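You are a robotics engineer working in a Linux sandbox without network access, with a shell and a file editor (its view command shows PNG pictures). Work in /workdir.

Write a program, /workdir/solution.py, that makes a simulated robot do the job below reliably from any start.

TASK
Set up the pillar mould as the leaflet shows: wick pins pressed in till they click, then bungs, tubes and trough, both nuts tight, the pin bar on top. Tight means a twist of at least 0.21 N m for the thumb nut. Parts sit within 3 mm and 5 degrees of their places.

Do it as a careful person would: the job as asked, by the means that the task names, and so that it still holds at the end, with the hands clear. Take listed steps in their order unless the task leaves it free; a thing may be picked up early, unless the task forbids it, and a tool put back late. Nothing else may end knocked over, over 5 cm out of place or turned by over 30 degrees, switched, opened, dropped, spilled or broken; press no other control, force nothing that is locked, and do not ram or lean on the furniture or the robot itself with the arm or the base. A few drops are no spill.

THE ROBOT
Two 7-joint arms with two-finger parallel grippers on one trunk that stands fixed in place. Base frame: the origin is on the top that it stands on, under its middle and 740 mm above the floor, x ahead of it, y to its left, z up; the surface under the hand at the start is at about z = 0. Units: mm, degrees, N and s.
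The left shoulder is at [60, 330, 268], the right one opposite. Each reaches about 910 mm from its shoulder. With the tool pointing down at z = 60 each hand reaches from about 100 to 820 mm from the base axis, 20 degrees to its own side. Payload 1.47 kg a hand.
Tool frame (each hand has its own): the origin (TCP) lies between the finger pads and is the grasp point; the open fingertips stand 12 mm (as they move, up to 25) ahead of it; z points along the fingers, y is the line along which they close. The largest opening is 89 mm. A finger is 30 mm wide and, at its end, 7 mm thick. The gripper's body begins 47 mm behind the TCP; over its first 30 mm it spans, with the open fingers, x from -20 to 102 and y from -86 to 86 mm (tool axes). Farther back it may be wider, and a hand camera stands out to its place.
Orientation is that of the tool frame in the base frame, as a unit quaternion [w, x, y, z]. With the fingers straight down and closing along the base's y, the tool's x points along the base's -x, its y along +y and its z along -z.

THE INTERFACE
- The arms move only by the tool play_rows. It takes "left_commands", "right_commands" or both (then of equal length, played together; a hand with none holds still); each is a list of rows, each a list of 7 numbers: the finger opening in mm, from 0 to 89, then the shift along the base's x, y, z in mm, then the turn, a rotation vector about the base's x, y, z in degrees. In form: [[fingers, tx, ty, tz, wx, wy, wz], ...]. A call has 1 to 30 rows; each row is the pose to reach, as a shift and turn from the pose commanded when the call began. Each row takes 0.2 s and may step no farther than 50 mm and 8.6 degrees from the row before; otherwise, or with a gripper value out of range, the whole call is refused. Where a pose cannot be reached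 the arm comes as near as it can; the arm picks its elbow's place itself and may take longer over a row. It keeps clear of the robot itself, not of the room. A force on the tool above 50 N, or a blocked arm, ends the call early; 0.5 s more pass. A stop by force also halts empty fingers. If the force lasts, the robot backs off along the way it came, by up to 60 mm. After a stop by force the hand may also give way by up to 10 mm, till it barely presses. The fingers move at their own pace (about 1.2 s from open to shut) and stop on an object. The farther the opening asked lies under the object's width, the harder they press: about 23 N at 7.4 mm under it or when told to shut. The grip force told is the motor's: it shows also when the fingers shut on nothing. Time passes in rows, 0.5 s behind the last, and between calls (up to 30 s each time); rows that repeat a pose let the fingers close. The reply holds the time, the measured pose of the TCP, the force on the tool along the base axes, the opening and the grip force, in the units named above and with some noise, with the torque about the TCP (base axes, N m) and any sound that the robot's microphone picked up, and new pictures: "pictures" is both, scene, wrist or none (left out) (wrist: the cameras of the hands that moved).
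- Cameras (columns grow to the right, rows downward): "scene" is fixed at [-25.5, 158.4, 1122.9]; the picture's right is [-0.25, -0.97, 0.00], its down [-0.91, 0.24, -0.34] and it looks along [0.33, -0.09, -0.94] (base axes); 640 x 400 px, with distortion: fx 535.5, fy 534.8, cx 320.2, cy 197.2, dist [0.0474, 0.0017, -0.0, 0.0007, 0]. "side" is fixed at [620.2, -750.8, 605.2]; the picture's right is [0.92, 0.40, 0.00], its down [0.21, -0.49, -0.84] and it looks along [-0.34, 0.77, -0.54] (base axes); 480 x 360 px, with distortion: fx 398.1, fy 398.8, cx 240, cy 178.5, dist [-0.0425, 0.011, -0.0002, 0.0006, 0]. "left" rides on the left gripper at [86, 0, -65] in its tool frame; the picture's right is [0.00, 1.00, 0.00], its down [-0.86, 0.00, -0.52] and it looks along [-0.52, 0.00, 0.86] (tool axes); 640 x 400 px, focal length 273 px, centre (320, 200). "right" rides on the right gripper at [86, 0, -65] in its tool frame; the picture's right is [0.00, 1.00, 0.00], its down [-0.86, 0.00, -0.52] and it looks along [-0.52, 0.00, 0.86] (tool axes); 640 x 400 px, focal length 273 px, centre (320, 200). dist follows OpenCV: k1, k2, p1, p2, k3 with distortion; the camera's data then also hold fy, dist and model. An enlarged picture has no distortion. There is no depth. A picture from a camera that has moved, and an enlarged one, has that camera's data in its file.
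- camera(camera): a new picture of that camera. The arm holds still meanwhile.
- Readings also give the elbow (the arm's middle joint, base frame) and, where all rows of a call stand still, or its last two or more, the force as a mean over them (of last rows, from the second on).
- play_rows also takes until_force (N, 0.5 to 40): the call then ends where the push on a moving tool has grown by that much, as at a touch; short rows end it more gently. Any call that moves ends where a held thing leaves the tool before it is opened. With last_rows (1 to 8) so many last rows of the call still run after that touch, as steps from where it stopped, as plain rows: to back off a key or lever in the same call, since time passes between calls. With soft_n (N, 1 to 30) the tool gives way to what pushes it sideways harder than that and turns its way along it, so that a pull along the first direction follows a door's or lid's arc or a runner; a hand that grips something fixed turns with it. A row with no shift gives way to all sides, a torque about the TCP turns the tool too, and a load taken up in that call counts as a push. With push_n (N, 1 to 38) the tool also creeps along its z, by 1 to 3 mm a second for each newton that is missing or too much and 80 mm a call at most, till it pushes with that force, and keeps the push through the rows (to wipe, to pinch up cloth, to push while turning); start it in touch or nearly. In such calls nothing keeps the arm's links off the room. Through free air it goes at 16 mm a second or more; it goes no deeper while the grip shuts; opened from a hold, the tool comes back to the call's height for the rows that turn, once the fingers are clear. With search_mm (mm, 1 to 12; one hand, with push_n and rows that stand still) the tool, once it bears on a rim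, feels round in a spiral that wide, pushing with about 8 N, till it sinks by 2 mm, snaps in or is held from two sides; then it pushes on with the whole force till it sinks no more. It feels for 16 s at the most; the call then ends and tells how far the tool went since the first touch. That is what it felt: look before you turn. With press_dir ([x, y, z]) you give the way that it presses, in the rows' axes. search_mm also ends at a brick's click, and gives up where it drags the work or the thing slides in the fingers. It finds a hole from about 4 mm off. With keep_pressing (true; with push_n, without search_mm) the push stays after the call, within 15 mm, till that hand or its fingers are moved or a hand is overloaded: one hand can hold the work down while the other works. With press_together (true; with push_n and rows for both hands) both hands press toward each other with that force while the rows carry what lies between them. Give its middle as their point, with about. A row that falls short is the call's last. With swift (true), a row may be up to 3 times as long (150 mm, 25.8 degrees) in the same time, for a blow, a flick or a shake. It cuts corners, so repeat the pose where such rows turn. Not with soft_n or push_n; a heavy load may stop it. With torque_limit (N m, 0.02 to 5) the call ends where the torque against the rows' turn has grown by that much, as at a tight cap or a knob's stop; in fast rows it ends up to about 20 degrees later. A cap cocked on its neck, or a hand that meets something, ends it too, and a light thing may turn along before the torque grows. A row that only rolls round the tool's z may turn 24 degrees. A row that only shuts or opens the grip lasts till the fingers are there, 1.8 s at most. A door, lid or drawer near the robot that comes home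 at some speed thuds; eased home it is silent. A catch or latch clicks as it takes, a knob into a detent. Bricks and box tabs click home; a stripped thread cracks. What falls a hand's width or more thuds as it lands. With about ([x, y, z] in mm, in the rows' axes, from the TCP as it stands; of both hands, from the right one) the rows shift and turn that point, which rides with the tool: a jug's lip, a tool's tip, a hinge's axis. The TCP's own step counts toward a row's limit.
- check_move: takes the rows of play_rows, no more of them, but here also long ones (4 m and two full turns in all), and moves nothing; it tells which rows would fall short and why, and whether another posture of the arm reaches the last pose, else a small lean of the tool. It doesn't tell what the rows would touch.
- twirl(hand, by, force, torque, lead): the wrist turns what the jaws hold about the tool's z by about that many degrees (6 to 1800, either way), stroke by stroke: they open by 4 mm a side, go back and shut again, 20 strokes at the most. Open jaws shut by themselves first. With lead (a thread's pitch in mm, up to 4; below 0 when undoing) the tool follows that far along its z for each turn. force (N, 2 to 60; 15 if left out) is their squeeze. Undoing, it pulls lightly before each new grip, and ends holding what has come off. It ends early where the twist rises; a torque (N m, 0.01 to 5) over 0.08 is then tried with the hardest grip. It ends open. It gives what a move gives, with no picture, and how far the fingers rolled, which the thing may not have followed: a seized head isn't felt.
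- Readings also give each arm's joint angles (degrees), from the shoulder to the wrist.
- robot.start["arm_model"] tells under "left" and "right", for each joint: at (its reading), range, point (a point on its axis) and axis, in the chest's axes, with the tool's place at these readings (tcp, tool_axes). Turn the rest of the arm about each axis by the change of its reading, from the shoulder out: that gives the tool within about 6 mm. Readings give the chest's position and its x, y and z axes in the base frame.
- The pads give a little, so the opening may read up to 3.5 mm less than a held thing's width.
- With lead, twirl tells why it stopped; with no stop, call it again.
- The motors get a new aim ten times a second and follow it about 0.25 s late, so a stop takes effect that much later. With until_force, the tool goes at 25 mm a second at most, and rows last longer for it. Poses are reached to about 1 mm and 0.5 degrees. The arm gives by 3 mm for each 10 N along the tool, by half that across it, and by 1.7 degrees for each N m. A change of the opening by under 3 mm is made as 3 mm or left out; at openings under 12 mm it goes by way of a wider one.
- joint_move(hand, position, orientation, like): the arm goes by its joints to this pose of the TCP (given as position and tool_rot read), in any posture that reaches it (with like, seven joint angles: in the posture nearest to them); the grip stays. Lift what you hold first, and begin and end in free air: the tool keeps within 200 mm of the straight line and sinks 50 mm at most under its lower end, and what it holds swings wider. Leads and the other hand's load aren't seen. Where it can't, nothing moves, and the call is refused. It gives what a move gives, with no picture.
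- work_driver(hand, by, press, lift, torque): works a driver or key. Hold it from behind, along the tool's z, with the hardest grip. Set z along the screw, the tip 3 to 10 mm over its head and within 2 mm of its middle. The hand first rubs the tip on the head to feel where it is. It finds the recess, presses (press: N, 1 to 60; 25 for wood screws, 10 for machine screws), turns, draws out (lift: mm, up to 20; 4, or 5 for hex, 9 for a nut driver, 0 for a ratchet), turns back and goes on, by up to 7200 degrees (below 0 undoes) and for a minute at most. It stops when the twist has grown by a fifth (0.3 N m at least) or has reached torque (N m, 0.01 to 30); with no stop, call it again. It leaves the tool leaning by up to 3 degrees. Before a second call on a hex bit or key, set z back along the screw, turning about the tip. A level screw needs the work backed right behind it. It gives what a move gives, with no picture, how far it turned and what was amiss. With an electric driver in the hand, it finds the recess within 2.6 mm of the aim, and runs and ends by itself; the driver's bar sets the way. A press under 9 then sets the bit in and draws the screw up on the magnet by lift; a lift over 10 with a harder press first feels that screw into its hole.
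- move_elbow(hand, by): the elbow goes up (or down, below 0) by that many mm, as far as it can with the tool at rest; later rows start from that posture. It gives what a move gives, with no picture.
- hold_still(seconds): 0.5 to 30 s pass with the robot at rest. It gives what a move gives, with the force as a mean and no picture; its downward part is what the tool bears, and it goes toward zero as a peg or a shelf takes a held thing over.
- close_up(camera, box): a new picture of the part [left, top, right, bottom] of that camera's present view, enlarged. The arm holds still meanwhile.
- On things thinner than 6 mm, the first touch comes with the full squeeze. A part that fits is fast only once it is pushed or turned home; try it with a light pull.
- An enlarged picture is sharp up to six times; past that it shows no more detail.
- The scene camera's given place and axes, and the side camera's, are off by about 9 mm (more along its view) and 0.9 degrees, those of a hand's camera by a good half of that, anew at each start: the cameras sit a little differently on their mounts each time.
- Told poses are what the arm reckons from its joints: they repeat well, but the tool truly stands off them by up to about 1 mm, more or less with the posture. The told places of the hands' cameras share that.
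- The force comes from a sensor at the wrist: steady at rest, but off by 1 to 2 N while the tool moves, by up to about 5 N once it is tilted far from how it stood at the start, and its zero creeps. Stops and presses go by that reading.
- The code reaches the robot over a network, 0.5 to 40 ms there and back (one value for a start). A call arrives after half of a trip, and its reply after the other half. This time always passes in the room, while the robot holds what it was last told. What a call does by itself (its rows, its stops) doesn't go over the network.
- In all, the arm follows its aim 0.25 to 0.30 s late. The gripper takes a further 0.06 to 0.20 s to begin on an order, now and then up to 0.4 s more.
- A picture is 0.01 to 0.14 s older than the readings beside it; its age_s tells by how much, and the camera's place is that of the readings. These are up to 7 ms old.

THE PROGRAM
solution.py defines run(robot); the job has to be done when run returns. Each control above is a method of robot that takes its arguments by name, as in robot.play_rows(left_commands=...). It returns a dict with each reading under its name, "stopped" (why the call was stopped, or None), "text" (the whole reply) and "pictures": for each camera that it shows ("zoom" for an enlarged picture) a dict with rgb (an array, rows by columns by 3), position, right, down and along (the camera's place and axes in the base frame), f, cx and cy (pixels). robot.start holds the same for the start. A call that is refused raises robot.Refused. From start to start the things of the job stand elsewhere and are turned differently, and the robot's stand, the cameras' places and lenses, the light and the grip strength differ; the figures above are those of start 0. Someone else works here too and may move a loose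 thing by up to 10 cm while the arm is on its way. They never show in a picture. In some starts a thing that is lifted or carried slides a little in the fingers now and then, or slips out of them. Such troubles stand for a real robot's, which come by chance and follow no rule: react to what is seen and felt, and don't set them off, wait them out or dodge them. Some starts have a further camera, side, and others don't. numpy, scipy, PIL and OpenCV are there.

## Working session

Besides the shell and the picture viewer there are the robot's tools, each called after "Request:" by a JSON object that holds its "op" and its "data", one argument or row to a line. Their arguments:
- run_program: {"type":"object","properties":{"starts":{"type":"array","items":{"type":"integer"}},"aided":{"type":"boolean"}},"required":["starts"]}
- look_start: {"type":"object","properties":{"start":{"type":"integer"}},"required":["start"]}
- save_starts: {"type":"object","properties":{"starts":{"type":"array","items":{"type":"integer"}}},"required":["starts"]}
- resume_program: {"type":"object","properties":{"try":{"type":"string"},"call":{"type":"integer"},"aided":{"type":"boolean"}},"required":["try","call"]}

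Start 0 reads:
clock: 0.0
left_position: [405.1, 223.7, 326.3]
left_tool_rot: [0.001, -0.001, 1.0, 0.0]
left_force: [0.0, 0.0, 0.0]
left_wrist_torque: [0.0, 0.0, 0.0]
left_finger_gap: 88.8
left_gripper_force: 0.1
left_joint angles: [83.3, -39.5, -47.2, 121.5, -28.0, 88.0, -135.4]
left_elbow: [79.0, 492.1, 517.0]
right_position: [374.6, -113.1, 394.0]
right_tool_rot: [-0.001, 0.0, 1.0, -0.001]
right_force: [0.0, 0.0, 0.0]
right_wrist_torque: [0.0, 0.0, 0.0]
right_finger_gap: 88.8
right_gripper_force: 0.0
right_joint angles: [55.8, -18.1, -17.0, 107.1, -5.2, 90.4, -140.3]
right_elbow: [48.9, -374.1, 562.1]
chest position: [0.1, 0.0, 268.1]
chest axes: [[1.0, 0.0004, 0.0], [-0.0004, 1.0, 0.0], [0.0, 0.0, 1.0]]
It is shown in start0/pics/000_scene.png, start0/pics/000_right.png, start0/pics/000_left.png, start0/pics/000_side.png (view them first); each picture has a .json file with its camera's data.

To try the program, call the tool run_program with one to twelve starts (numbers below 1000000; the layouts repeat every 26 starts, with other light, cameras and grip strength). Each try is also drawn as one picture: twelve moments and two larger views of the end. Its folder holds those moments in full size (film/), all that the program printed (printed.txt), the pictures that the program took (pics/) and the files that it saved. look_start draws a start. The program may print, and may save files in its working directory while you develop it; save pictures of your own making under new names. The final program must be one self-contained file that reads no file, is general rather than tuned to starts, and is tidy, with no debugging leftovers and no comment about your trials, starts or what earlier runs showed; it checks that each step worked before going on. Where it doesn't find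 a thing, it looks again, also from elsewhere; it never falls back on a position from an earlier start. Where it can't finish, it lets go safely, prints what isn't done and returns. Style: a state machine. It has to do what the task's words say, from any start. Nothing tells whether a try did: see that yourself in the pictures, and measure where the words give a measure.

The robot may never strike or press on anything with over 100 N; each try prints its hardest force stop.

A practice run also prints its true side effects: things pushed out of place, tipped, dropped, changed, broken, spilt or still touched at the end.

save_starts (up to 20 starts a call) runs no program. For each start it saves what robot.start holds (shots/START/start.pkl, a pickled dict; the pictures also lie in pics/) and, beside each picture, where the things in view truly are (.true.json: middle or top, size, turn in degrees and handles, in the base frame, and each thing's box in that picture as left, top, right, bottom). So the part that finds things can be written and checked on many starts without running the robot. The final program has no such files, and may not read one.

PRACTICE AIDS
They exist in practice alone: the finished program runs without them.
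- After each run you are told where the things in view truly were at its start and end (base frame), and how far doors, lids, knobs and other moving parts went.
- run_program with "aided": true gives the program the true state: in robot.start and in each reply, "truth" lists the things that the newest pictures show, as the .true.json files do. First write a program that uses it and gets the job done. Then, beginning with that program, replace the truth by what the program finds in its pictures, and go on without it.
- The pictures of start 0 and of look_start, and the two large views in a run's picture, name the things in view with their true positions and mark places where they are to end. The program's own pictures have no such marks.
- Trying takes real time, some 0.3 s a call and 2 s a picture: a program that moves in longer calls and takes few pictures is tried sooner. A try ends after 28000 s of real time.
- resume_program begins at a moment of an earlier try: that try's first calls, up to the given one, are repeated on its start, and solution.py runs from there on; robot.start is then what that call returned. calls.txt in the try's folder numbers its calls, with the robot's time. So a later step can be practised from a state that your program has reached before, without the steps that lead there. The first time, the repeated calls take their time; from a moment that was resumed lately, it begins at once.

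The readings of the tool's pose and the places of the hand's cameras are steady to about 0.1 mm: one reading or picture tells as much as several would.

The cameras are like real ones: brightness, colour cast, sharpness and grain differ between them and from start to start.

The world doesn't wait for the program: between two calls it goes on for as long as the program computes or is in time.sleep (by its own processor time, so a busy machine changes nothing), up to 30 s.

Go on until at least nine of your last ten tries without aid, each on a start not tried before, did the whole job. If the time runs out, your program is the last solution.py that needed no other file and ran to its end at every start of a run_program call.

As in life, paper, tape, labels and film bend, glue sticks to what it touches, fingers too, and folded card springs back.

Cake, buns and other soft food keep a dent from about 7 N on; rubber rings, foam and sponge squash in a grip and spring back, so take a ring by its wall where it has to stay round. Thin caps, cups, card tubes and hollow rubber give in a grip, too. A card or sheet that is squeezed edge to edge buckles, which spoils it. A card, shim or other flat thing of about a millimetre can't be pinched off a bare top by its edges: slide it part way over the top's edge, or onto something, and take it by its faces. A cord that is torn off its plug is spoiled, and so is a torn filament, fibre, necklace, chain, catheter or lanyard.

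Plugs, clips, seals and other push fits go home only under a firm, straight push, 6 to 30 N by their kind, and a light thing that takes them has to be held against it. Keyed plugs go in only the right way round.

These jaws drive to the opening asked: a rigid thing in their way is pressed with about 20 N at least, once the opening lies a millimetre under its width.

```bash
cd /workdir; ls -laR . | head -50; cat start0/pics/*.json; nproc; free -g; python3 -V
```

```text
.:
total 16
drwxr-xr-x  4 agent agent 4096 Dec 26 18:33 .
drwxr-xr-x 22 root  root  4096 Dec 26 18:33 ..
drwxr-xr-x  2 agent agent 4096 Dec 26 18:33 pics
drwxr-xr-x  3 agent agent 4096 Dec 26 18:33 start0

./pics:
total 8
drwxr-xr-x 2 agent agent 4096 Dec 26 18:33 .
drwxr-xr-x 4 agent agent 4096 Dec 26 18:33 ..

./start0:
total 12
drwxr-xr-x 3 agent agent 4096 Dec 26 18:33 .
drwxr-xr-x 4 agent agent 4096 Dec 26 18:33 ..
drwxr-xr-x 2 agent agent 4096 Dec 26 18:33 pics

./start0/pics:
total 1348
drwxr-xr-x 2 agent agent   4096 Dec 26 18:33 .
drwxr-xr-x 3 agent agent   4096 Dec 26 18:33 ..
-rw-r--r-- 1 agent agent    192 Jan  1  1970 000_left.json
-rw-r--r-- 1 agent agent 375956 Jan  1  1970 000_left.png
-rw-r--r-- 1 agent agent    191 Jan  1  1970 000_right.json
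-rw-r--r-- 1 agent agent 320253 Jan  1  1970 000_right.png
-rw-r--r-- 1 agent agent    272 Jan  1  1970 000_scene.json
-rw-r--r-- 1 agent agent 374450 Jan  1  1970 000_scene.png
-rw-r--r-- 1 agent agent    272 Jan  1  1970 000_side.json
-rw-r--r-- 1 agent agent 274975 Jan  1  1970 000_side.png
{"position": [317.0, 224.6, 391.1], "right": [-0.0016, 1.0, 0.0013], "down": [0.8549, 0.0008, 0.5187], "along": [0.5187, 0.0019, -0.8549], "f": 272.8, "cx": 320.0, "cy": 200.0, "age_s": 0.121}{"position": [288.5, -113.5, 460.0], "right": [0.0004, 1.0, -0.0005], "down": [0.8562, -0.0, 0.5166], "along": [0.5166, -0.0006, -0.8562], "f": 272.8, "cx": 320.0, "cy": 200.0, "age_s": 0.11}{"position": [-25.5, 158.4, 1122.9], "right": [-0.2528, -0.9675, 0.0], "down": [-0.9093, 0.2376, -0.3417], "along": [0.3306, -0.0864, -0.9398], "f": 535.5, "cx": 320.2, "cy": 197.2, "fy": 534.8, "dist": [0.0474, 0.0017, -0.0, 0.0007, 0], "model": "radial", "age_s": 0.102}{"position": [620.2, -750.8, 605.2], "right": [0.9175, 0.3978, 0.0], "down": [0.213, -0.4914, -0.8445], "along": [-0.3359, 0.7748, -0.5356], "f": 398.1, "cx": 240.0, "cy": 178.5, "fy": 398.8, "dist": [-0.0425, 0.011, -0.0002, 0.0006, 0], "model": "radial", "age_s": 0.108}2
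               total        used        free      shared  buff/cache   available
Mem:               3           0           3           0           0           3
Swap:              0           0           0
Python 3.13.15
```

View /workdir/start0/pics/000_scene.png

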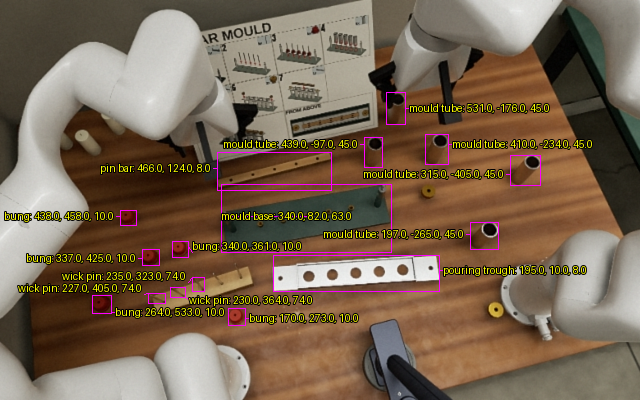

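View /workdir/start0/pics/000_right.png

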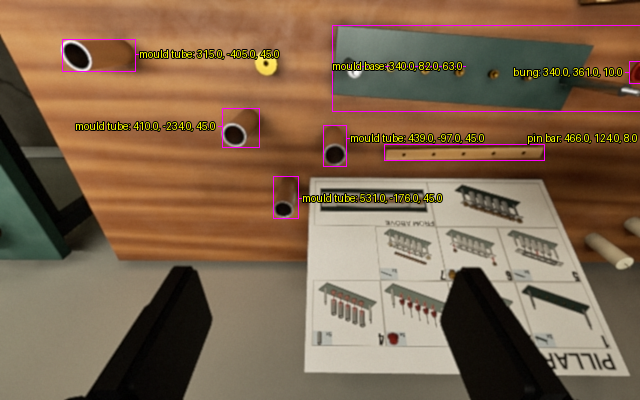

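View /workdir/start0/pics/000_left.png

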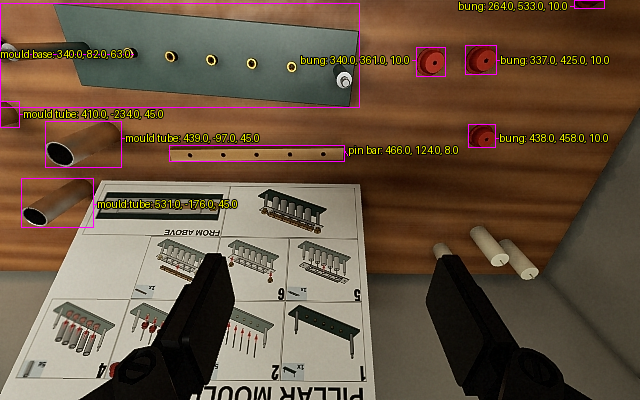

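View /workdir/start0/pics/000_side.png

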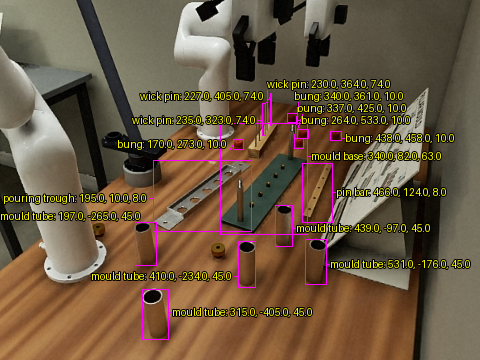

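Request:
{"op": "save_starts", "data": {
  "starts": [0,1,2,3,4,5,6,7,8,9,10,11,12]
}}

```text
shots/0: start.pkl, pics/000_scene.true.json, pics/000_right.true.json, pics/000_left.true.json, pics/000_side.true.json
shots/1: start.pkl, pics/000_scene.true.json, pics/000_right.true.json, pics/000_left.true.json, pics/000_side.true.json
shots/2: start.pkl, pics/000_scene.true.json, pics/000_right.true.json, pics/000_left.true.json, pics/000_side.true.json
shots/3: start.pkl, pics/000_scene.true.json, pics/000_right.true.json, pics/000_left.true.json, pics/000_side.true.json
shots/4: start.pkl, pics/000_scene.true.json, pics/000_right.true.json, pics/000_left.true.json, pics/000_side.true.json
shots/5: start.pkl, pics/000_scene.true.json, pics/000_right.true.json, pics/000_left.true.json, pics/000_side.true.json
shots/6: start.pkl, pics/000_scene.true.json, pics/000_right.true.json, pics/000_left.true.json, pics/000_side.true.json
shots/7: start.pkl, pics/000_scene.true.json, pics/000_right.true.json, pics/000_left.true.json, pics/000_side.true.json
shots/8: start.pkl, pics/000_scene.true.json, pics/000_right.true.json, pics/000_left.true.json, pics/000_side.true.json
shots/9: start.pkl, pics/000_scene.true.json, pics/000_right.true.json, pics/000_left.true.json, pics/000_side.true.json
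shots/10: start.pkl, pics/000_scene.true.json, pics/000_right.true.json, pics/000_left.true.json, pics/000_side.true.json
shots/11: start.pkl, pics/000_scene.true.json, pics/000_right.true.json, pics/000_left.true.json, pics/000_side.true.json
shots/12: start.pkl, pics/000_scene.true.json, pics/000_right.true.json, pics/000_left.true.json, pics/000_side.true.json
```

Request:
{"op": "save_starts", "data": {
  "starts": [13,14,15,16,17,18,19,20,21,22,23,24,25]
}}

```text
shots/13: start.pkl, pics/000_scene.true.json, pics/000_right.true.json, pics/000_left.true.json, pics/000_side.true.json
shots/14: start.pkl, pics/000_scene.true.json, pics/000_right.true.json, pics/000_left.true.json, pics/000_side.true.json
shots/15: start.pkl, pics/000_scene.true.json, pics/000_right.true.json, pics/000_left.true.json, pics/000_side.true.json
shots/16: start.pkl, pics/000_scene.true.json, pics/000_right.true.json, pics/000_left.true.json, pics/000_side.true.json
shots/17: start.pkl, pics/000_scene.true.json, pics/000_right.true.json, pics/000_left.true.json, pics/000_side.true.json
shots/18: start.pkl, pics/000_scene.true.json, pics/000_right.true.json, pics/000_left.true.json, pics/000_side.true.json
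shots/19: start.pkl, pics/000_scene.true.json, pics/000_right.true.json, pics/000_left.true.json, pics/000_side.true.json
shots/20: start.pkl, pics/000_scene.true.json, pics/000_right.true.json, pics/000_left.true.json, pics/000_side.true.json
shots/21: start.pkl, pics/000_scene.true.json, pics/000_right.true.json, pics/000_left.true.json, pics/000_side.true.json
shots/22: start.pkl, pics/000_scene.true.json, pics/000_right.true.json, pics/000_left.true.json, pics/000_side.true.json
shots/23: start.pkl, pics/000_scene.true.json, pics/000_right.true.json, pics/000_left.true.json, pics/000_side.true.json
shots/24: start.pkl, pics/000_scene.true.json, pics/000_right.true.json, pics/000_left.true.json, pics/000_side.true.json
shots/25: start.pkl, pics/000_scene.true.json, pics/000_right.true.json, pics/000_left.true.json, pics/000_side.true.json
```

```bash
cd /workdir; ls -R shots/0; cat shots/0/pics/000_scene.true.json; echo; python3 -c "
import pickle
d=pickle.load(open('shots/0/start.pkl','rb'))
for k,v in d.items():
    if k=='pictures':
        for c,p in v.items(): print(c,{a:(b if a!='rgb' else b.shape) for a,b in p.items()})
    else: print(k,':',v)
"
```

```text
shots/0:
pics
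start.pkl

shots/0/pics:
000_left.json
000_left.png
000_left.true.json
000_right.json
000_right.png
000_right.true.json
000_scene.json
000_scene.png
000_scene.true.json
000_side.json
000_side.png
000_side.true.json
{"time_s": 0.0, "things": [{"name": "mould base", "centre": [340.0, 82.0, 63.0], "size": [360.0, 90.0, 126.0], "yaw": -94.0, "tilt": 0, "foot_top_z": [0.0, 126.0], "box": [221, 184, 391, 252]}, {"name": "bung", "centre": [264.0, 533.0, 10.0], "size": [34.0, 34.0, 20.0], "yaw": 72.0, "tilt": 0, "foot_top_z": [0.0, 20.0], "box": [92, 295, 111, 313]}, {"name": "mould tube", "centre": [315.0, -405.0, 45.0], "size": [32.0, 32.0, 90.0], "yaw": -96.0, "tilt": 0, "foot_top_z": [0.0, 90.0], "box": [510, 155, 540, 185]}, {"name": "bung", "centre": [337.0, 425.0, 10.0], "size": [34.0, 34.0, 20.0], "yaw": 102.0, "tilt": 0, "foot_top_z": [0.0, 20.0], "box": [142, 249, 159, 265]}, {"name": "mould tube", "centre": [531.0, -176.0, 45.0], "size": [32.0, 32.0, 90.0], "yaw": -14.0, "tilt": 0, "foot_top_z": [0.0, 90.0], "box": [386, 92, 405, 124]}, {"name": "bung", "centre": [438.0, 458.0, 10.0], "size": [34.0, 34.0, 20.0], "yaw": -154.0, "tilt": 0, "foot_top_z": [0.0, 20.0], "box": [120, 210, 136, 225]}, {"name": "mould tube", "centre": [197.0, -265.0, 45.0], "size": [32.0, 32.0, 90.0], "yaw": -142.0, "tilt": 0, "foot_top_z": [0.0, 90.0], "box": [470, 222, 498, 249]}, {"name": "bung", "centre": [170.0, 273.0, 10.0], "size": [34.0, 34.0, 20.0], "yaw": -113.0, "tilt": 0, "foot_top_z": [0.0, 20.0], "box": [228, 308, 245, 325]}, {"name": "mould tube", "centre": [410.0, -234.0, 45.0], "size": [32.0, 32.0, 90.0], "yaw": -179.0, "tilt": 0, "foot_top_z": [0.0, 90.0], "box": [425, 134, 448, 164]}, {"name": "bung", "centre": [340.0, 361.0, 10.0], "size": [34.0, 34.0, 20.0], "yaw": 47.0, "tilt":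 0, "foot_top_z": [0.0, 20.0], "box": [172, 241, 188, 257]}, {"name": "mould tube", "centre": [439.0, -97.0, 45.0], "size": [32.0, 32.0, 90.0], "yaw": -166.0, "tilt": 0, "foot_top_z": [0.0, 90.0], "box": [364, 137, 382, 167]}, {"name": "pouring trough", "centre": [195.0, 10.0, 8.0], "size": [350.0, 52.0, 16.0], "yaw": -100.0, "tilt": 0, "foot_top_z": [0.0, 16.0], "box": [273, 255, 439, 291]}, {"name": "pin bar", "centre": [466.0, 124.0, 8.0], "size": [260.0, 18.0, 16.0], "yaw": 91.0, "tilt": 0, "foot_top_z": [0.0, 16.0], "box": [217, 152, 331, 190]}, {"name": "wick pin", "centre": [227.0, 405.0, 74.0], "size": [4.0, 4.0, 135.0], "yaw": 93.0, "tilt": 2, "foot_top_z": [6.0, 141.0], "box": [148, 293, 165, 303]}, {"name": "wick pin", "centre": [230.0, 364.0, 74.0], "size": [4.0, 4.0, 135.0], "yaw": 93.0, "tilt": 2, "foot_top_z": [6.0, 141.0], "box": [170, 287, 185, 297]}, {"name": "wick pin", "centre": [235.0, 323.0, 74.0], "size": [4.0, 4.0, 135.0], "yaw": 93.0, "tilt": 2, "foot_top_z": [6.0, 141.0], "box": [192, 277, 204, 291]}]}
stopped : None
text : clock: 0.0
left_position: [405.1, 223.7, 326.3]
left_tool_rot: [0.001, -0.001, 1.0, 0.0]
left_force: [0.0, 0.0, 0.0]
left_wrist_torque: [0.0, 0.0, 0.0]
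left_finger_gap: 88.8
left_gripper_force: 0.1
left_joint angles: [83.3, -39.5, -47.2, 121.5, -28.0, 88.0, -135.4]
left_elbow: [79.0, 492.1, 517.0]
right_position: [374.6, -113.1, 394.0]
right_tool_rot: [-0.001, 0.0, 1.0, -0.001]
right_force: [0.0, 0.0, 0.0]
right_wrist_torque: [0.0, 0.0, 0.0]
right_finger_gap: 88.8
right_gripper_force: 0.0
right_joint angles: [55.8, -18.1, -17.0, 107.1, -5.2, 90.4, -140.3]
right_elbow: [48.9, -374.1, 562.1]
chest position: [0.1, 0.0, 268.1]
chest axes: [[1.0, 0.0004, 0.0], [-0.0004, 1.0, 0.0], [0.0, 0.0, 1.0]]
clock : 0.0
left_position : [405.1, 223.7, 326.3]
left_tool_rot : [0.001, -0.001, 1.0, 0.0]
left_force : [0.0, 0.0, 0.0]
left_wrist_torque : [0.0, 0.0, 0.0]
left_finger_gap : 88.8
left_gripper_force : 0.1
left_joint angles : [83.3, -39.5, -47.2, 121.5, -28.0, 88.0, -135.4]
left_elbow : [79.0, 492.1, 517.0]
right_position : [374.6, -113.1, 394.0]
right_tool_rot : [-0.001, 0.0, 1.0, -0.001]
right_force : [0.0, 0.0, 0.0]
right_wrist_torque : [0.0, 0.0, 0.0]
right_finger_gap : 88.8
right_gripper_force : 0.0
right_joint angles : [55.8, -18.1, -17.0, 107.1, -5.2, 90.4, -140.3]
right_elbow : [48.9, -374.1, 562.1]
chest position : [0.1, 0.0, 268.1]
chest axes : [[1.0, 0.0004, 0.0], [-0.0004, 1.0, 0.0], [0.0, 0.0, 1.0]]
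scene {'position': array([ -25.5,  158.4, 1122.9]), 'right': array([-0.2528, -0.9675,  0.    ]), 'down': array([-0.9093,  0.2376, -0.3417]), 'along': array([ 0.3306, -0.0864, -0.9398]), 'f': 535.5, 'cx': 320.2, 'cy': 197.2, 'fy': 534.8, 'dist': array([ 0.0474,  0.0017, -0.    ,  0.0007,  0.    ]), 'model': 'radial', 'age_s': 0.102, 'rgb': (400, 640, 3)}
right {'position': array([ 288.5, -113.5,  460. ]), 'right': array([ 4.e-04,  1.e+00, -5.e-04]), 'down': array([ 0.8562, -0.    ,  0.5166]), 'along': array([ 5.166e-01, -6.000e-04, -8.562e-01]), 'f': 272.8, 'cx': 320.0, 'cy': 200.0, 'age_s': 0.11, 'rgb': (400, 640, 3)}
left {'position': array([317. , 224.6, 391.1]), 'right': array([-0.0016,  1.    ,  0.0013]), 'down': array([8.549e-01, 8.000e-04, 5.187e-01]), 'along': array([ 0.5187,  0.0019, -0.8549]), 'f': 272.8, 'cx': 320.0, 'cy': 200.0, 'age_s': 0.121, 'rgb': (400, 640, 3)}
side {'position': array([ 620.2, -750.8,  605.2]), 'right': array([0.9175, 0.3978, 0.    ]), 'down': array([ 0.213 , -0.4914, -0.8445]), 'along': array([-0.3359,  0.7748, -0.5356]), 'f': 398.1, 'cx': 240.0, 'cy': 178.5, 'fy': 398.8, 'dist': array([-0.0425,  0.011 , -0.0002,  0.0006,  0.    ]), 'model': 'radial', 'age_s': 0.108, 'rgb': (360, 480, 3)}
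arm_model : {'left': {'at': [83.27, -39.53, -47.22, 121.55, -27.95, 87.97, -135.41], 'range': [[-175.0, 175.0], [-116.0, 118.0], [-175.0, 175.0], [-3.0, 181.0], [-175.0, 175.0], [-95.0, 178.0], [-175.0, 175.0]], 'point': [[60.0, 330.0, 0.0], [60.0, 330.0, 0.0], [38.1, 515.2, 226.0], [79.6, 492.4, 248.7], [350.8, 276.6, 305.1], [350.8, 276.6, 305.1], [405.1, 223.4, 208.2]], 'axis': [[0.0, 0.0, -1.0], [0.9931, 0.1173, 0.0], [0.0746, -0.6321, -0.7712], [0.6081, 0.6418, -0.4672], [-0.7126, 0.7007, 0.0351], [0.7012, 0.713, 0.0014], [-0.0012, -0.0008, 1.0]], 'slides': [False, False, False, False, False, False, False], 'tcp': [405.3, 223.5, 58.4], 'tool_axes': [[-1.0, -0.0012, -0.0012], [-0.0012, 1.0, 0.0008], [0.0012, 0.0008, -1.0]]}, 'right': {'at': [55.84, -18.07, -16.97, 107.06, -5.2, 90.37, -140.34], 'range': [[-175.0, 175.0], [-116.0, 118.0], [-175.0, 175.0], [-3.0, 181.0], [-175.0, 175.0], [-95.0, 178.0], [-175.0, 175.0]], 'point': [[60.0, -330.0, 0.0], [60.0, -330.0, 0.0], [9.0, -405.2, 278.6], [48.5, -374.3, 294.2], [316.4, -161.4, 373.0], [316.4, -161.4, 373.0], [374.8, -113.1, 275.9]], 'axis': [[0.0, 0.0, 1.0], [-0.8275, 0.5615, 0.0], [-0.1742, -0.2567, 0.9507], [-0.6357, 0.7666, 0.0905], [0.77, 0.638, 0.0048], [-0.638, 0.7701, -0.0002], [-0.0011, -0.0012, -1.0]], 'slides': [False, False, False, False, False, False, False], 'tcp': [374.6, -113.2, 126.1], 'tool_axes': [[-1.0, 0.0004, 0.0011], [0.0004, 1.0, -0.0012], [-0.0011, -0.0012, -1.0]]}}
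```

```bash
cd /workdir; cat > mont.py <<'E'
import sys, cv2, numpy as np
def montage(files, out, cols=2, scale=1.0):
    ims=[cv2.imread(f) for f in files]
    ims=[cv2.resize(i,None,fx=scale,fy=scale,interpolation=cv2.INTER_AREA if scale<1 else cv2.INTER_CUBIC) for i in ims]
    h=max(i.shape[0] for i in ims); w=max(i.shape[1] for i in ims)
    rows=(len(ims)+cols-1)//cols
    M=np.zeros((rows*h,cols*w,3),np.uint8)
    for k,i in enumerate(ims):
        M[k//cols*h:k//cols*h+i.shape[0],k%cols*w:k%cols*w+i.shape[1]]=i
    cv2.imwrite(out,M)
if __name__=='__main__':
    montage(sys.argv[4:],sys.argv[1],int(sys.argv[2]),float(sys.argv[3]))
E
python3 mont.py pics/m.png 3 1 shots/{0,1,2,3,4,5,6,7,8}/pics/000_scene.png
python3 - <<'E'
import json,pickle,collections
for s in range(26):
    d=pickle.load(open(f'shots/{s}/start.pkl','rb'))
    T={}
    for c in d['pictures']:
        for t in json.load(open(f'shots/{s}/pics/000_{c}.true.json'))['things']:
            T[(t['name'],tuple(t['centre']))]=t
    print(s,list(d['pictures']),d['left_position'],d['right_position'],d['chest position'])
    by=collections.defaultdict(list)
    for t in T.values(): by[t['name']].append(t)
    for n,l in sorted(by.items()):
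        print('    ',n,l[0]['size'],[(int(t['centre'][0]),int(t['centre'][1]))+((int(t['yaw']),) if n in('mould base','pin bar','pouring trough') else ()) for t in l])
E
```

```text
0 ['scene', 'right', 'left', 'side'] [405.1, 223.7, 326.3] [374.6, -113.1, 394.0] [0.1, 0.0, 268.1]
     bung [34.0, 34.0, 20.0] [(264, 533), (337, 425), (438, 458), (170, 273), (340, 361)]
     mould base [360.0, 90.0, 126.0] [(340, 82, -94)]
     mould tube [32.0, 32.0, 90.0] [(315, -405), (531, -176), (197, -265), (410, -234), (439, -97)]
     pin bar [260.0, 18.0, 16.0] [(466, 124, 91)]
     pouring trough [350.0, 52.0, 16.0] [(195, 10, -100)]
     wick pin [4.0, 4.0, 135.0] [(227, 405), (230, 364), (235, 323)]
1 ['scene', 'right', 'left', 'side'] [389.6, -36.2, 329.0] [360.9, -449.1, 364.1] [-0.0, -0.1, 268.0]
     bung [34.0, 34.0, 20.0] [(344, 147), (493, 337), (465, 249), (150, -77), (404, 361)]
     mould base [360.0, 90.0, 126.0] [(337, -126, -88)]
     mould tube [32.0, 32.0, 90.0] [(342, -572), (118, -154), (409, -354), (287, -459), (222, -347)]
     pin bar [260.0, 18.0, 16.0] [(445, -89, -87)]
     pouring trough [350.0, 52.0, 16.0] [(218, -100, -91)]
     thumb nut [30.0, 30.0, 24.0] [(420, -423), (437, -267)]
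     wick pin [4.0, 4.0, 135.0] [(145, 186)]
2 ['scene', 'right', 'left', 'side'] [116.3, 726.7, 361.3] [463.0, 15.1, 347.6] [-0.0, -0.1, 268.1]
     bung [34.0, 34.0, 20.0] [(93, 477), (509, 605), (129, 550), (389, 575), (405, 653)]
     mould base [360.0, 90.0, 126.0] [(362, 229, -87)]
     mould tube [32.0, 32.0, 90.0] [(230, -156), (336, -72), (506, -119), (377, -146), (290, -186)]
     pin bar [260.0, 18.0, 16.0] [(459, 177, 97)]
     pouring trough [350.0, 52.0, 16.0] [(158, 80, -78)]
     wick pin [4.0, 4.0, 135.0] [(269, 566), (266, 526), (265, 484)]
3 ['scene', 'right', 'left', 'side'] [339.0, 315.1, 389.9] [391.5, -1.1, 397.4] [-0.2, -0.2, 268.0]
     bung [34.0, 34.0, 20.0] [(352, 648), (137, 521), (317, 564), (434, 370), (135, 425)]
     mould base [360.0, 90.0, 126.0] [(330, 200, -90)]
     mould tube [32.0, 32.0, 90.0] [(420, 141), (463, 21), (118, -31), (442, -114), (406, -260)]
     pin bar [260.0, 18.0, 16.0] [(472, 196, 92)]
     pouring trough [350.0, 52.0, 16.0] [(220, 198, -85)]
     wick pin [4.0, 4.0, 135.0] [(257, 615), (257, 575), (260, 533)]
4 ['scene', 'right', 'left', 'side'] [390.5, -31.2, 317.3] [421.7, -472.0, 325.8] [-0.1, 0.1, 267.9]
     bung [34.0, 34.0, 20.0] [(405, 411), (452, 41), (456, 102), (381, 137), (185, 335)]
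     mould base [360.0, 90.0, 126.0] [(339, -92, -90)]
     mould tube [32.0, 32.0, 90.0] [(482, -350), (107, -135), (238, -386), (344, -331), (526, -535)]
     pin bar [260.0, 18.0, 16.0] [(448, -180, -104)]
     pouring trough [350.0, 52.0, 16.0] [(226, -148, -91)]
     wick pin [4.0, 4.0, 135.0] [(203, 236), (181, 202), (160, 166)]
5 ['scene', 'right', 'left', 'side'] [345.3, 308.6, 364.1] [388.9, -47.7, 319.2] [0.0, 0.2, 267.9]
     bung [34.0, 34.0, 20.0] [(354, 436), (424, 567), (95, 500), (388, 508), (107, 662)]
     mould base [360.0, 90.0, 126.0] [(347, 184, -88)]
     mould tube [32.0, 32.0, 90.0] [(125, -138), (368, -58), (526, -44), (227, -148), (345, -214)]
     pin bar [260.0, 18.0, 16.0] [(454, 151, -100)]
     pouring trough [350.0, 52.0, 16.0] [(244, 144, -88)]
     wick pin [4.0, 4.0, 135.0] [(247, 565), (245, 525), (245, 483)]
6 ['scene', 'right', 'left', 'side'] [116.6, 726.6, 356.5] [516.3, -16.7, 311.3] [-0.1, 0.0, 267.8]
     bung [34.0, 34.0, 20.0] [(105, 581), (514, 473), (410, 661), (118, 221), (145, 426)]
     mould base [360.0, 90.0, 126.0] [(333, 200, -90)]
     mould tube [32.0, 32.0, 90.0] [(439, -29), (451, -122), (181, -66), (289, -80), (243, -143)]
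     pin bar [260.0, 18.0, 16.0] [(420, 142, -90)]
     pouring trough [350.0, 52.0, 16.0] [(230, 189, -90)]
     wick pin [4.0, 4.0, 135.0] [(266, 623), (279, 585), (294, 546)]
7 ['scene', 'right', 'left', 'side'] [389.3, 43.0, 306.9] [372.4, -275.1, 354.5] [-0.0, -0.1, 267.9]
     bung [34.0, 34.0, 20.0] [(402, 115), (455, 211), (279, 328), (382, 300), (128, 173)]
     mould base [360.0, 90.0, 126.0] [(336, -109, -89)]
     mould tube [32.0, 32.0, 90.0] [(317, -405), (233, -320), (425, -304), (442, -253), (529, -365)]
     pin bar [260.0, 18.0, 16.0] [(435, -62, 94)]
     pouring trough [350.0, 52.0, 16.0] [(135, -67, 95)]
     wick pin [4.0, 4.0, 135.0] [(270, 268), (268, 228), (268, 186)]
8 ['scene', 'right', 'left', 'side'] [373.3, 116.9, 320.9] [351.7, -172.0, 340.2] [0.3, 0.1, 267.9]
     bung [34.0, 34.0, 20.0] [(262, 430), (378, 424), (280, 327), (344, 302), (73, 240)]
     mould base [360.0, 90.0, 126.0] [(298, 37, -94)]
     mould tube [32.0, 32.0, 90.0] [(303, -383), (215, -294), (283, -209), (521, -251), (440, -250)]
     pin bar [260.0, 18.0, 16.0] [(388, 121, -89)]
     pouring trough [350.0, 52.0, 16.0] [(179, -63, 89)]
     wick pin [4.0, 4.0, 135.0] [(191, 419), (190, 379), (191, 337)]
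9 ['scene', 'right', 'left', 'side'] [362.8, 287.4, 367.2] [389.4, -44.0, 317.2] [-0.1, -0.0, 268.0]
     bung [34.0, 34.0, 20.0] [(512, 493), (89, 497), (447, 580), (320, 313), (257, 310)]
     mould base [360.0, 90.0, 126.0] [(315, 85, -85)]
     mould tube [32.0, 32.0, 90.0] [(473, -304), (322, -327), (452, 21), (347, -237), (442, -200)]
     pin bar [260.0, 18.0, 16.0] [(505, 366, -12)]
     pouring trough [350.0, 52.0, 16.0] [(124, -87, 95)]
     wick pin [4.0, 4.0, 135.0] [(296, 549), (289, 509), (286, 468)]
10 ['scene', 'right', 'left', 'side'] [377.2, 106.1, 386.8] [350.7, -174.0, 391.0] [0.1, 0.1, 267.9]
     bung [34.0, 34.0, 20.0] [(155, 372), (402, 481), (92, 179), (480, 492), (396, 405)]
     mould base [360.0, 90.0, 126.0] [(348, 58, -82)]
     mould tube [32.0, 32.0, 90.0] [(461, 189), (374, -363), (211, -266), (250, -181), (376, -181)]
     pin bar [260.0, 18.0, 16.0] [(464, -166, 95)]
     pouring trough [350.0, 52.0, 16.0] [(228, 80, -89)]
     wick pin [4.0, 4.0, 135.0] [(262, 545), (255, 505), (250, 464)]
11 ['scene', 'right', 'left', 'side'] [426.8, 178.8, 309.1] [407.9, -219.5, 324.5] [0.1, 0.2, 268.0]
     bung [34.0, 34.0, 20.0] [(398, 279), (311, 510), (487, 502), (153, 264), (8, 244)]
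     mould base [360.0, 90.0, 126.0] [(330, 50, -90)]
     mould tube [32.0, 32.0, 90.0] [(169, -213), (421, -202), (435, -129), (335, -428), (399, -352)]
     pin bar [260.0, 18.0, 16.0] [(428, 74, 83)]
     pouring trough [350.0, 52.0, 16.0] [(235, 50, -90)]
     wick pin [4.0, 4.0, 135.0] [(280, 430), (282, 390), (286, 348)]
12 ['scene', 'right', 'left', 'side'] [317.3, 40.9, 411.3] [361.4, -289.3, 347.8] [0.1, -0.0, 268.0]
     bung [34.0, 34.0, 20.0] [(71, 71), (400, 372), (421, 108), (428, 201), (448, 436)]
     mould base [360.0, 90.0, 126.0] [(323, -8, -90)]
     mould tube [32.0, 32.0, 90.0] [(332, -387), (275, -249), (517, -355), (164, -251), (110, -71)]
     pin bar [260.0, 18.0, 16.0] [(423, -98, 83)]
     pouring trough [350.0, 52.0, 16.0] [(224, 20, -88)]
     wick pin [4.0, 4.0, 135.0] [(225, 411), (237, 372), (252, 333)]
13 ['scene', 'right', 'left', 'side'] [348.9, 304.2, 367.2] [389.0, -45.7, 333.1] [0.0, 0.1, 267.9]
     bung [34.0, 34.0, 20.0] [(471, 265), (142, 195), (464, 464), (373, 419), (410, 350)]
     mould base [360.0, 90.0, 126.0] [(324, 96, -89)]
     mould tube [32.0, 32.0, 90.0] [(472, 69), (479, -108), (172, -252), (412, 121), (238, -132)]
     pin bar [260.0, 18.0, 16.0] [(128, -1, -94)]
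     pouring trough [350.0, 52.0, 16.0] [(229, 80, -91)]
     wick pin [4.0, 4.0, 135.0] [(198, 528), (212, 490), (229, 452)]
14 ['scene', 'right', 'left', 'side'] [371.0, 278.3, 332.1] [378.0, -100.3, 356.6] [0.0, -0.1, 268.0]
     bung [34.0, 34.0, 20.0] [(444, 469), (527, 374), (464, 289), (192, 377), (160, 288)]
     mould base [360.0, 90.0, 126.0] [(327, 70, -89)]
     mould tube [32.0, 32.0, 90.0] [(263, -171), (133, 40), (434, -185), (421, -353), (442, -98)]
     pin bar [260.0, 18.0, 16.0] [(436, 79, 82)]
     pouring trough [350.0, 52.0, 16.0] [(235, 100, -90)]
     wick pin [4.0, 4.0, 135.0] [(354, 539), (347, 499), (342, 458)]
15 ['scene', 'right', 'left', 'side'] [461.9, -32.3, 354.4] [337.3, -510.0, 311.7] [0.0, -0.1, 268.0]
     bung [34.0, 34.0, 20.0] [(456, 287), (232, 360), (466, 164), (265, 176), (451, 76)]
     mould base [360.0, 90.0, 126.0] [(340, -121, -90)]
     mould tube [32.0, 32.0, 90.0] [(476, -221), (283, -379), (365, -415), (197, -371), (441, -558)]
     pin bar [260.0, 18.0, 16.0] [(414, -148, -91)]
     pouring trough [350.0, 52.0, 16.0] [(225, -143, -91)]
     wick pin [4.0, 4.0, 135.0] [(112, 183), (120, 144), (132, 104)]
16 ['scene', 'right', 'left', 'side'] [94.6, 622.1, 355.8] [390.8, -29.7, 324.3] [0.1, 0.0, 268.1]
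     bung [34.0, 34.0, 20.0] [(92, 666), (97, 533), (142, 433), (292, 590), (75, 234)]
     mould base [360.0, 90.0, 126.0] [(284, 157, -90)]
     mould tube [32.0, 32.0, 90.0] [(73, -224), (382, -23), (241, -220), (405, -89), (213, -154)]
     pin bar [260.0, 18.0, 16.0] [(379, 179, 79)]
     pouring trough [350.0, 52.0, 16.0] [(185, 138, -89)]
     wick pin [4.0, 4.0, 135.0] [(225, 571), (222, 531), (221, 490)]
17 ['scene', 'right', 'left', 'side'] [370.4, 384.7, 301.3] [390.4, 27.3, 374.0] [0.1, -0.1, 267.9]
     bung [34.0, 34.0, 20.0] [(124, 227), (155, 393), (169, 618), (478, 532), (80, 497)]
     mould base [360.0, 90.0, 126.0] [(344, 191, -95)]
     mould tube [32.0, 32.0, 90.0] [(379, -271), (92, 51), (502, -119), (392, -148), (255, -187)]
     pin bar [260.0, 18.0, 16.0] [(443, 230, -92)]
     pouring trough [350.0, 52.0, 16.0] [(222, 119, -84)]
     wick pin [4.0, 4.0, 135.0] [(221, 515), (223, 475), (227, 433)]
18 ['scene', 'right', 'left', 'side'] [370.3, 514.1, 317.1] [385.3, 72.3, 317.6] [0.1, -0.0, 268.0]
     bung [34.0, 34.0, 20.0] [(399, 705), (95, 566), (195, 441), (332, 651), (454, 544)]
     mould base [360.0, 90.0, 126.0] [(333, 217, -92)]
     mould tube [32.0, 32.0, 90.0] [(318, -249), (108, 62), (425, 0), (120, -175), (184, -177)]
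     pin bar [260.0, 18.0, 16.0] [(432, 202, -96)]
     pouring trough [350.0, 52.0, 16.0] [(235, 200, -90)]
     wick pin [4.0, 4.0, 135.0] [(265, 595), (263, 555), (263, 513)]
19 ['scene', 'right', 'left', 'side'] [319.6, 27.7, 411.4] [327.5, -329.7, 356.6] [-0.1, -0.0, 268.1]
     bung [34.0, 34.0, 20.0] [(100, -30), (147, 77), (406, 359), (498, 260), (132, 169)]
     mould base [360.0, 90.0, 126.0] [(330, -87, -87)]
     mould tube [32.0, 32.0, 90.0] [(291, -430), (446, -376), (136, -253), (417, -517), (98, -413)]
     pin bar [260.0, 18.0, 16.0] [(456, -147, -89)]
     pouring trough [350.0, 52.0, 16.0] [(226, -77, -91)]
     wick pin [4.0, 4.0, 135.0] [(324, 357), (310, 319), (298, 279)]
20 ['scene', 'right', 'left', 'side'] [372.4, 120.7, 311.8] [350.3, -175.4, 348.5] [-0.1, -0.0, 268.1]
     bung [34.0, 34.0, 20.0] [(409, 358), (478, 312), (392, 266), (97, 207), (448, 180)]
     mould base [360.0, 90.0, 126.0] [(334, 2, -94)]
     mould tube [32.0, 32.0, 90.0] [(91, -49), (129, -215), (103, -152), (344, -308), (258, -332)]
     pin bar [260.0, 18.0, 16.0] [(428, -28, -94)]
     pouring trough [350.0, 52.0, 16.0] [(229, 22, -91)]
     wick pin [4.0, 4.0, 135.0] [(274, 388), (287, 350), (303, 312)]
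21 ['scene', 'right', 'left', 'side'] [386.3, 66.2, 351.9] [424.7, -264.4, 343.9] [0.1, 0.2, 268.1]
     bung [34.0, 34.0, 20.0] [(555, 443), (359, 344), (279, 525), (442, 261), (290, 412)]
     mould base [360.0, 90.0, 126.0] [(334, 16, -90)]
     mould tube [32.0, 32.0, 90.0] [(415, -429), (539, -219), (399, -335), (346, -411), (268, -364)]
     pin bar [260.0, 18.0, 16.0] [(435, -61, 81)]
     pouring trough [350.0, 52.0, 16.0] [(155, 31, 68)]
     wick pin [4.0, 4.0, 135.0] [(152, 410), (163, 371), (176, 332)]
22 ['scene', 'right', 'left', 'side'] [317.0, 46.5, 410.9] [371.9, -275.2, 312.9] [-0.2, 0.1, 267.9]
     bung [34.0, 34.0, 20.0] [(240, 415), (423, 348), (339, 377), (397, 181), (120, 210)]
     mould base [360.0, 90.0, 126.0] [(340, -79, -91)]
     mould tube [32.0, 32.0, 90.0] [(406, -520), (439, -225), (406, -418), (162, -270), (235, -596)]
     pin bar [260.0, 18.0, 16.0] [(455, -50, -86)]
     pouring trough [350.0, 52.0, 16.0] [(152, -58, 72)]
     wick pin [4.0, 4.0, 135.0] [(268, 330), (268, 290), (271, 248)]
23 ['scene', 'right', 'left', 'side'] [384.4, 79.0, 394.4] [338.7, -196.6, 361.0] [-0.1, -0.1, 268.1]
     bung [34.0, 34.0, 20.0] [(339, 258), (107, 254), (471, 423), (171, 270), (348, 525)]
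     mould base [360.0, 90.0, 126.0] [(296, 34, -100)]
     mould tube [32.0, 32.0, 90.0] [(190, -319), (276, -370), (240, -260), (338, -408), (492, -271)]
     pin bar [260.0, 18.0, 16.0] [(420, 101, -98)]
     pouring trough [350.0, 52.0, 16.0] [(119, -79, 96)]
     wick pin [4.0, 4.0, 135.0] [(258, 415), (258, 375), (260, 333)]
24 ['scene', 'right', 'left', 'side'] [77.9, 730.1, 392.1] [317.6, 40.5, 397.2] [0.1, -0.1, 268.0]
     bung [34.0, 34.0, 20.0] [(364, 617), (161, 272), (353, 391), (290, 563), (447, 455)]
     mould base [360.0, 90.0, 126.0] [(339, 162, -86)]
     mould tube [32.0, 32.0, 90.0] [(295, -309), (79, -69), (243, -37), (374, -86), (452, -194)]
     pin bar [260.0, 18.0, 16.0] [(454, 211, -95)]
     pouring trough [350.0, 52.0, 16.0] [(235, 200, -90)]
     wick pin [4.0, 4.0, 135.0] [(197, 618), (180, 582), (164, 543)]
25 ['scene', 'right', 'left', 'side'] [340.4, 193.4, 349.9] [380.8, -91.0, 387.1] [0.1, 0.1, 267.9]
     bung [34.0, 34.0, 20.0] [(539, 306), (286, 536), (385, 254), (-11, 123), (195, 273)]
     mould base [360.0, 90.0, 126.0] [(286, 57, -92)]
     mould tube [32.0, 32.0, 90.0] [(301, -219), (175, -180), (338, -308), (53, -72), (387, -219)]
     pin bar [260.0, 18.0, 16.0] [(396, -41, -105)]
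     pouring trough [350.0, 52.0, 16.0] [(136, 43, -89)]
     wick pin [4.0, 4.0, 135.0] [(283, 445), (289, 405), (299, 364)]
```

View /workdir/pics/m.png

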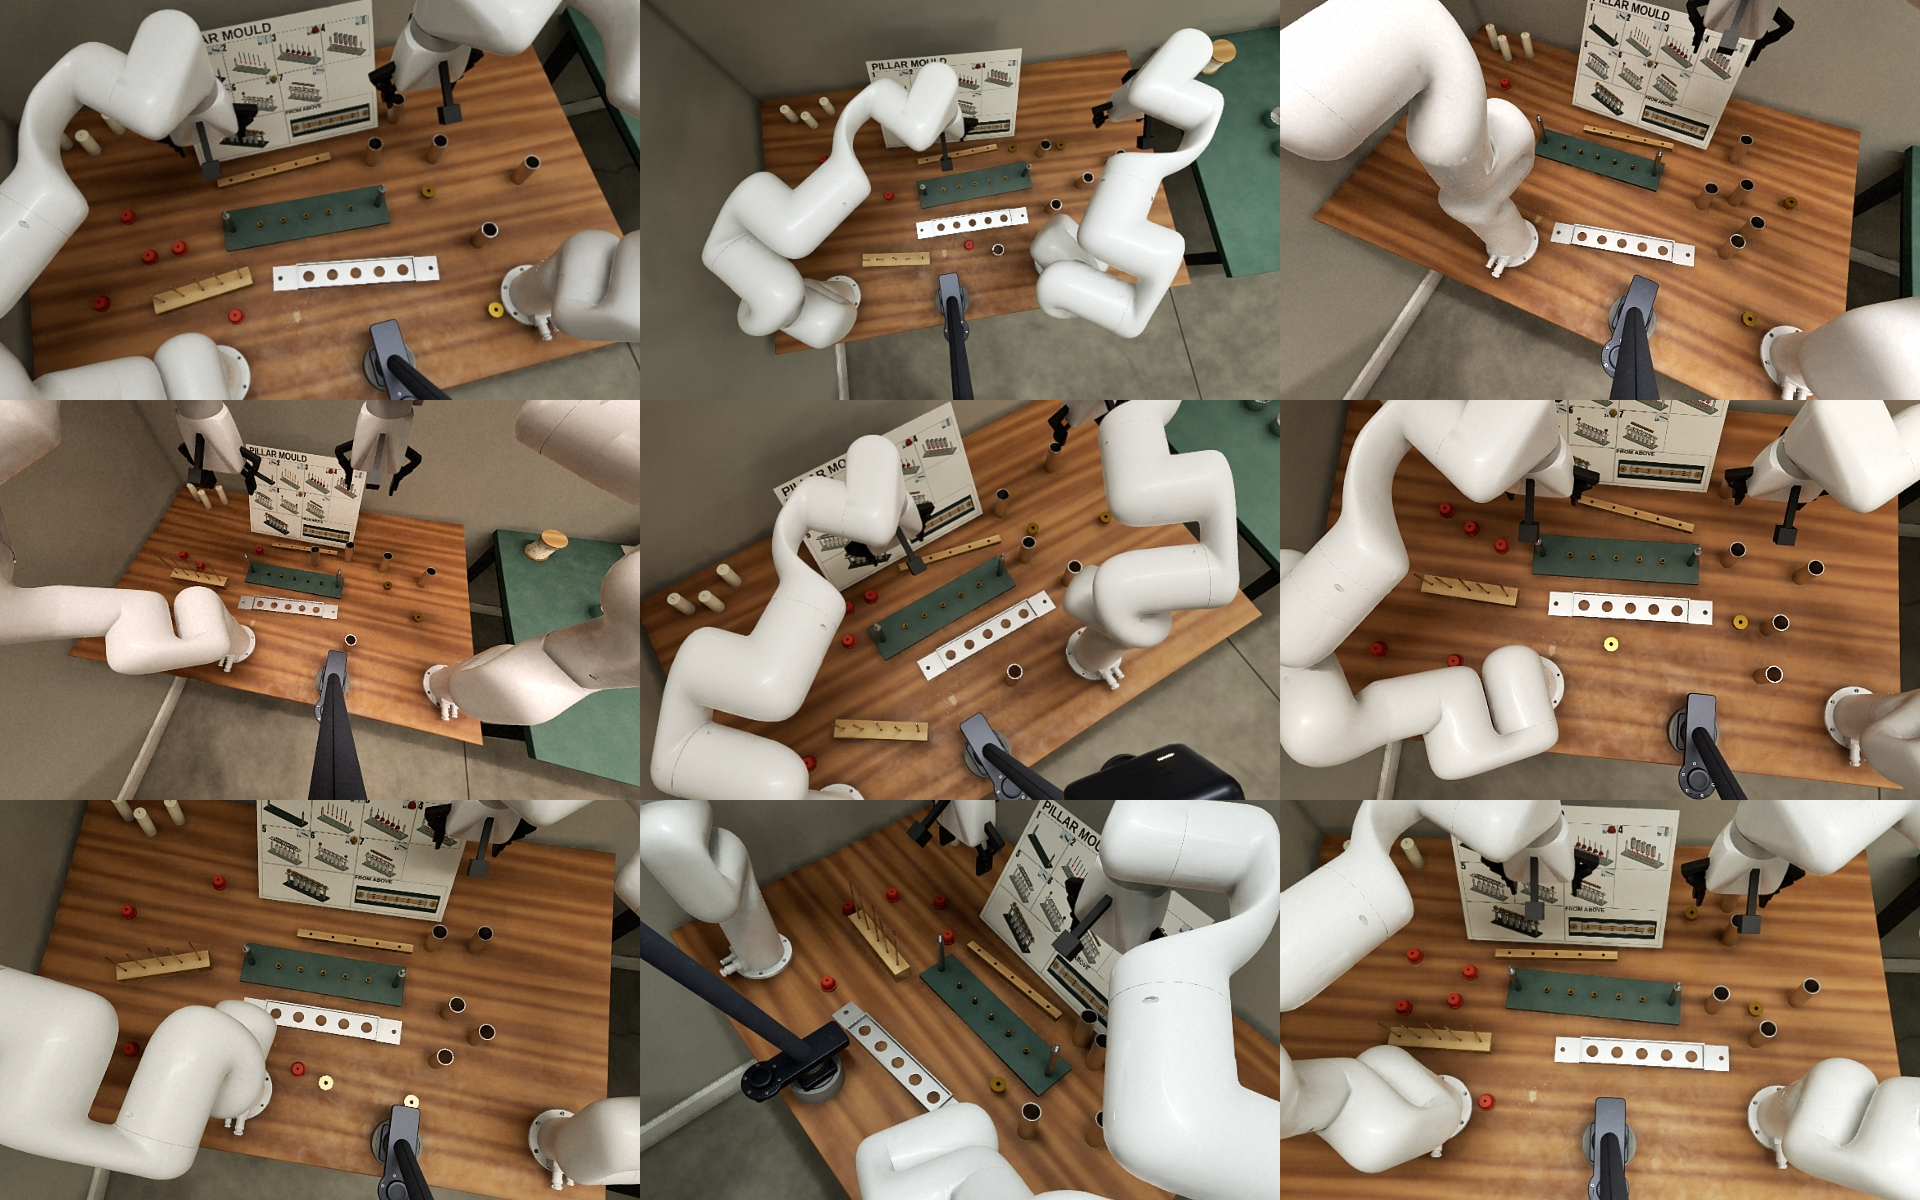

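```bash
cd /workdir; cat > base.py <<'E'
import numpy as np, cv2, pickle, json
from scipy.spatial.transform import Rotation as Rot
def quatR(q): return Rot.from_quat([q[1],q[2],q[3],q[0]]).as_matrix()
def Rquat(R):
    q=Rot.from_matrix(R).as_quat(); return [float(q[3]),float(q[0]),float(q[1]),float(q[2])]
def rz(a): return Rot.from_euler('z',a,degrees=True).as_matrix()
def ry(a): return Rot.from_euler('y',a,degrees=True).as_matrix()
def rx(a): return Rot.from_euler('x',a,degrees=True).as_matrix()
DOWN=np.diag([-1.,1.,-1.])
class Arm:
    def __init__(s,robot,name):
        s.r=robot; s.n=name; s.last=robot.start
        s.p=np.array(robot.start[name+'_position'],float); s.R=quatR(robot.start[name+'_tool_rot']); s.g=89.
    def sync(s,rep):
        s.p=np.array(rep[s.n+'_position'],float); s.R=quatR(rep[s.n+'_tool_rot'])
    def move(s,p=None,R=None,g=None,step=40,ang=8,hold=0,**kw):
        p=s.p.copy() if p is None else np.array(p,float); R=s.R if R is None else R
        if g is not None: s.g=g
        while True:
            d=p-s.p; w=Rot.from_matrix(R@s.R.T).as_rotvec(degrees=True)
            n=int(max(1,np.ceil(np.linalg.norm(d)/step),np.ceil(np.linalg.norm(w)/ang)))
            m=min(n,30-hold)
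            rows=[[s.g,*(d*k/n),*(w*k/n)] for k in range(1,m+1)]
            rows+= [rows[-1]]*hold
            rep=s.r.play_rows(**{s.n+'_commands':[[float(x) for x in r] for r in rows]},**kw)
            s.last=rep
            if rep['stopped']:
                s.sync(rep); return rep
            s.p=s.p+d*m/n; s.R=Rot.from_rotvec(w*m/n,degrees=True).as_matrix()@s.R
            if m==n: return rep
E
cat base.py > solution.py; cat >> solution.py <<'E'
def run(robot):
    L=Arm(robot,'left'); R=Arm(robot,'right')
    print(robot.start.get('truth'))
    r=L.move([430,90,300],ry(-20)@DOWN); print(r['text'])
    r=robot.camera(camera='left'); print(r['text'])
    robot.close_up(camera='left',box=[120,0,520,250])
    r=L.move([400,82,330],ry(-25)@DOWN)
    robot.camera(camera='left')
    for b in ([160,0,320,100],[320,0,480,100],[160,90,320,190],[320,90,480,190]):
        r=robot.close_up(camera='left',box=b)
    print(r['text']); print({k:v for k,v in r['pictures']['zoom'].items() if k!='rgb'},r['pictures']['zoom']['rgb'].shape)
E
```

```text
(no output)
```

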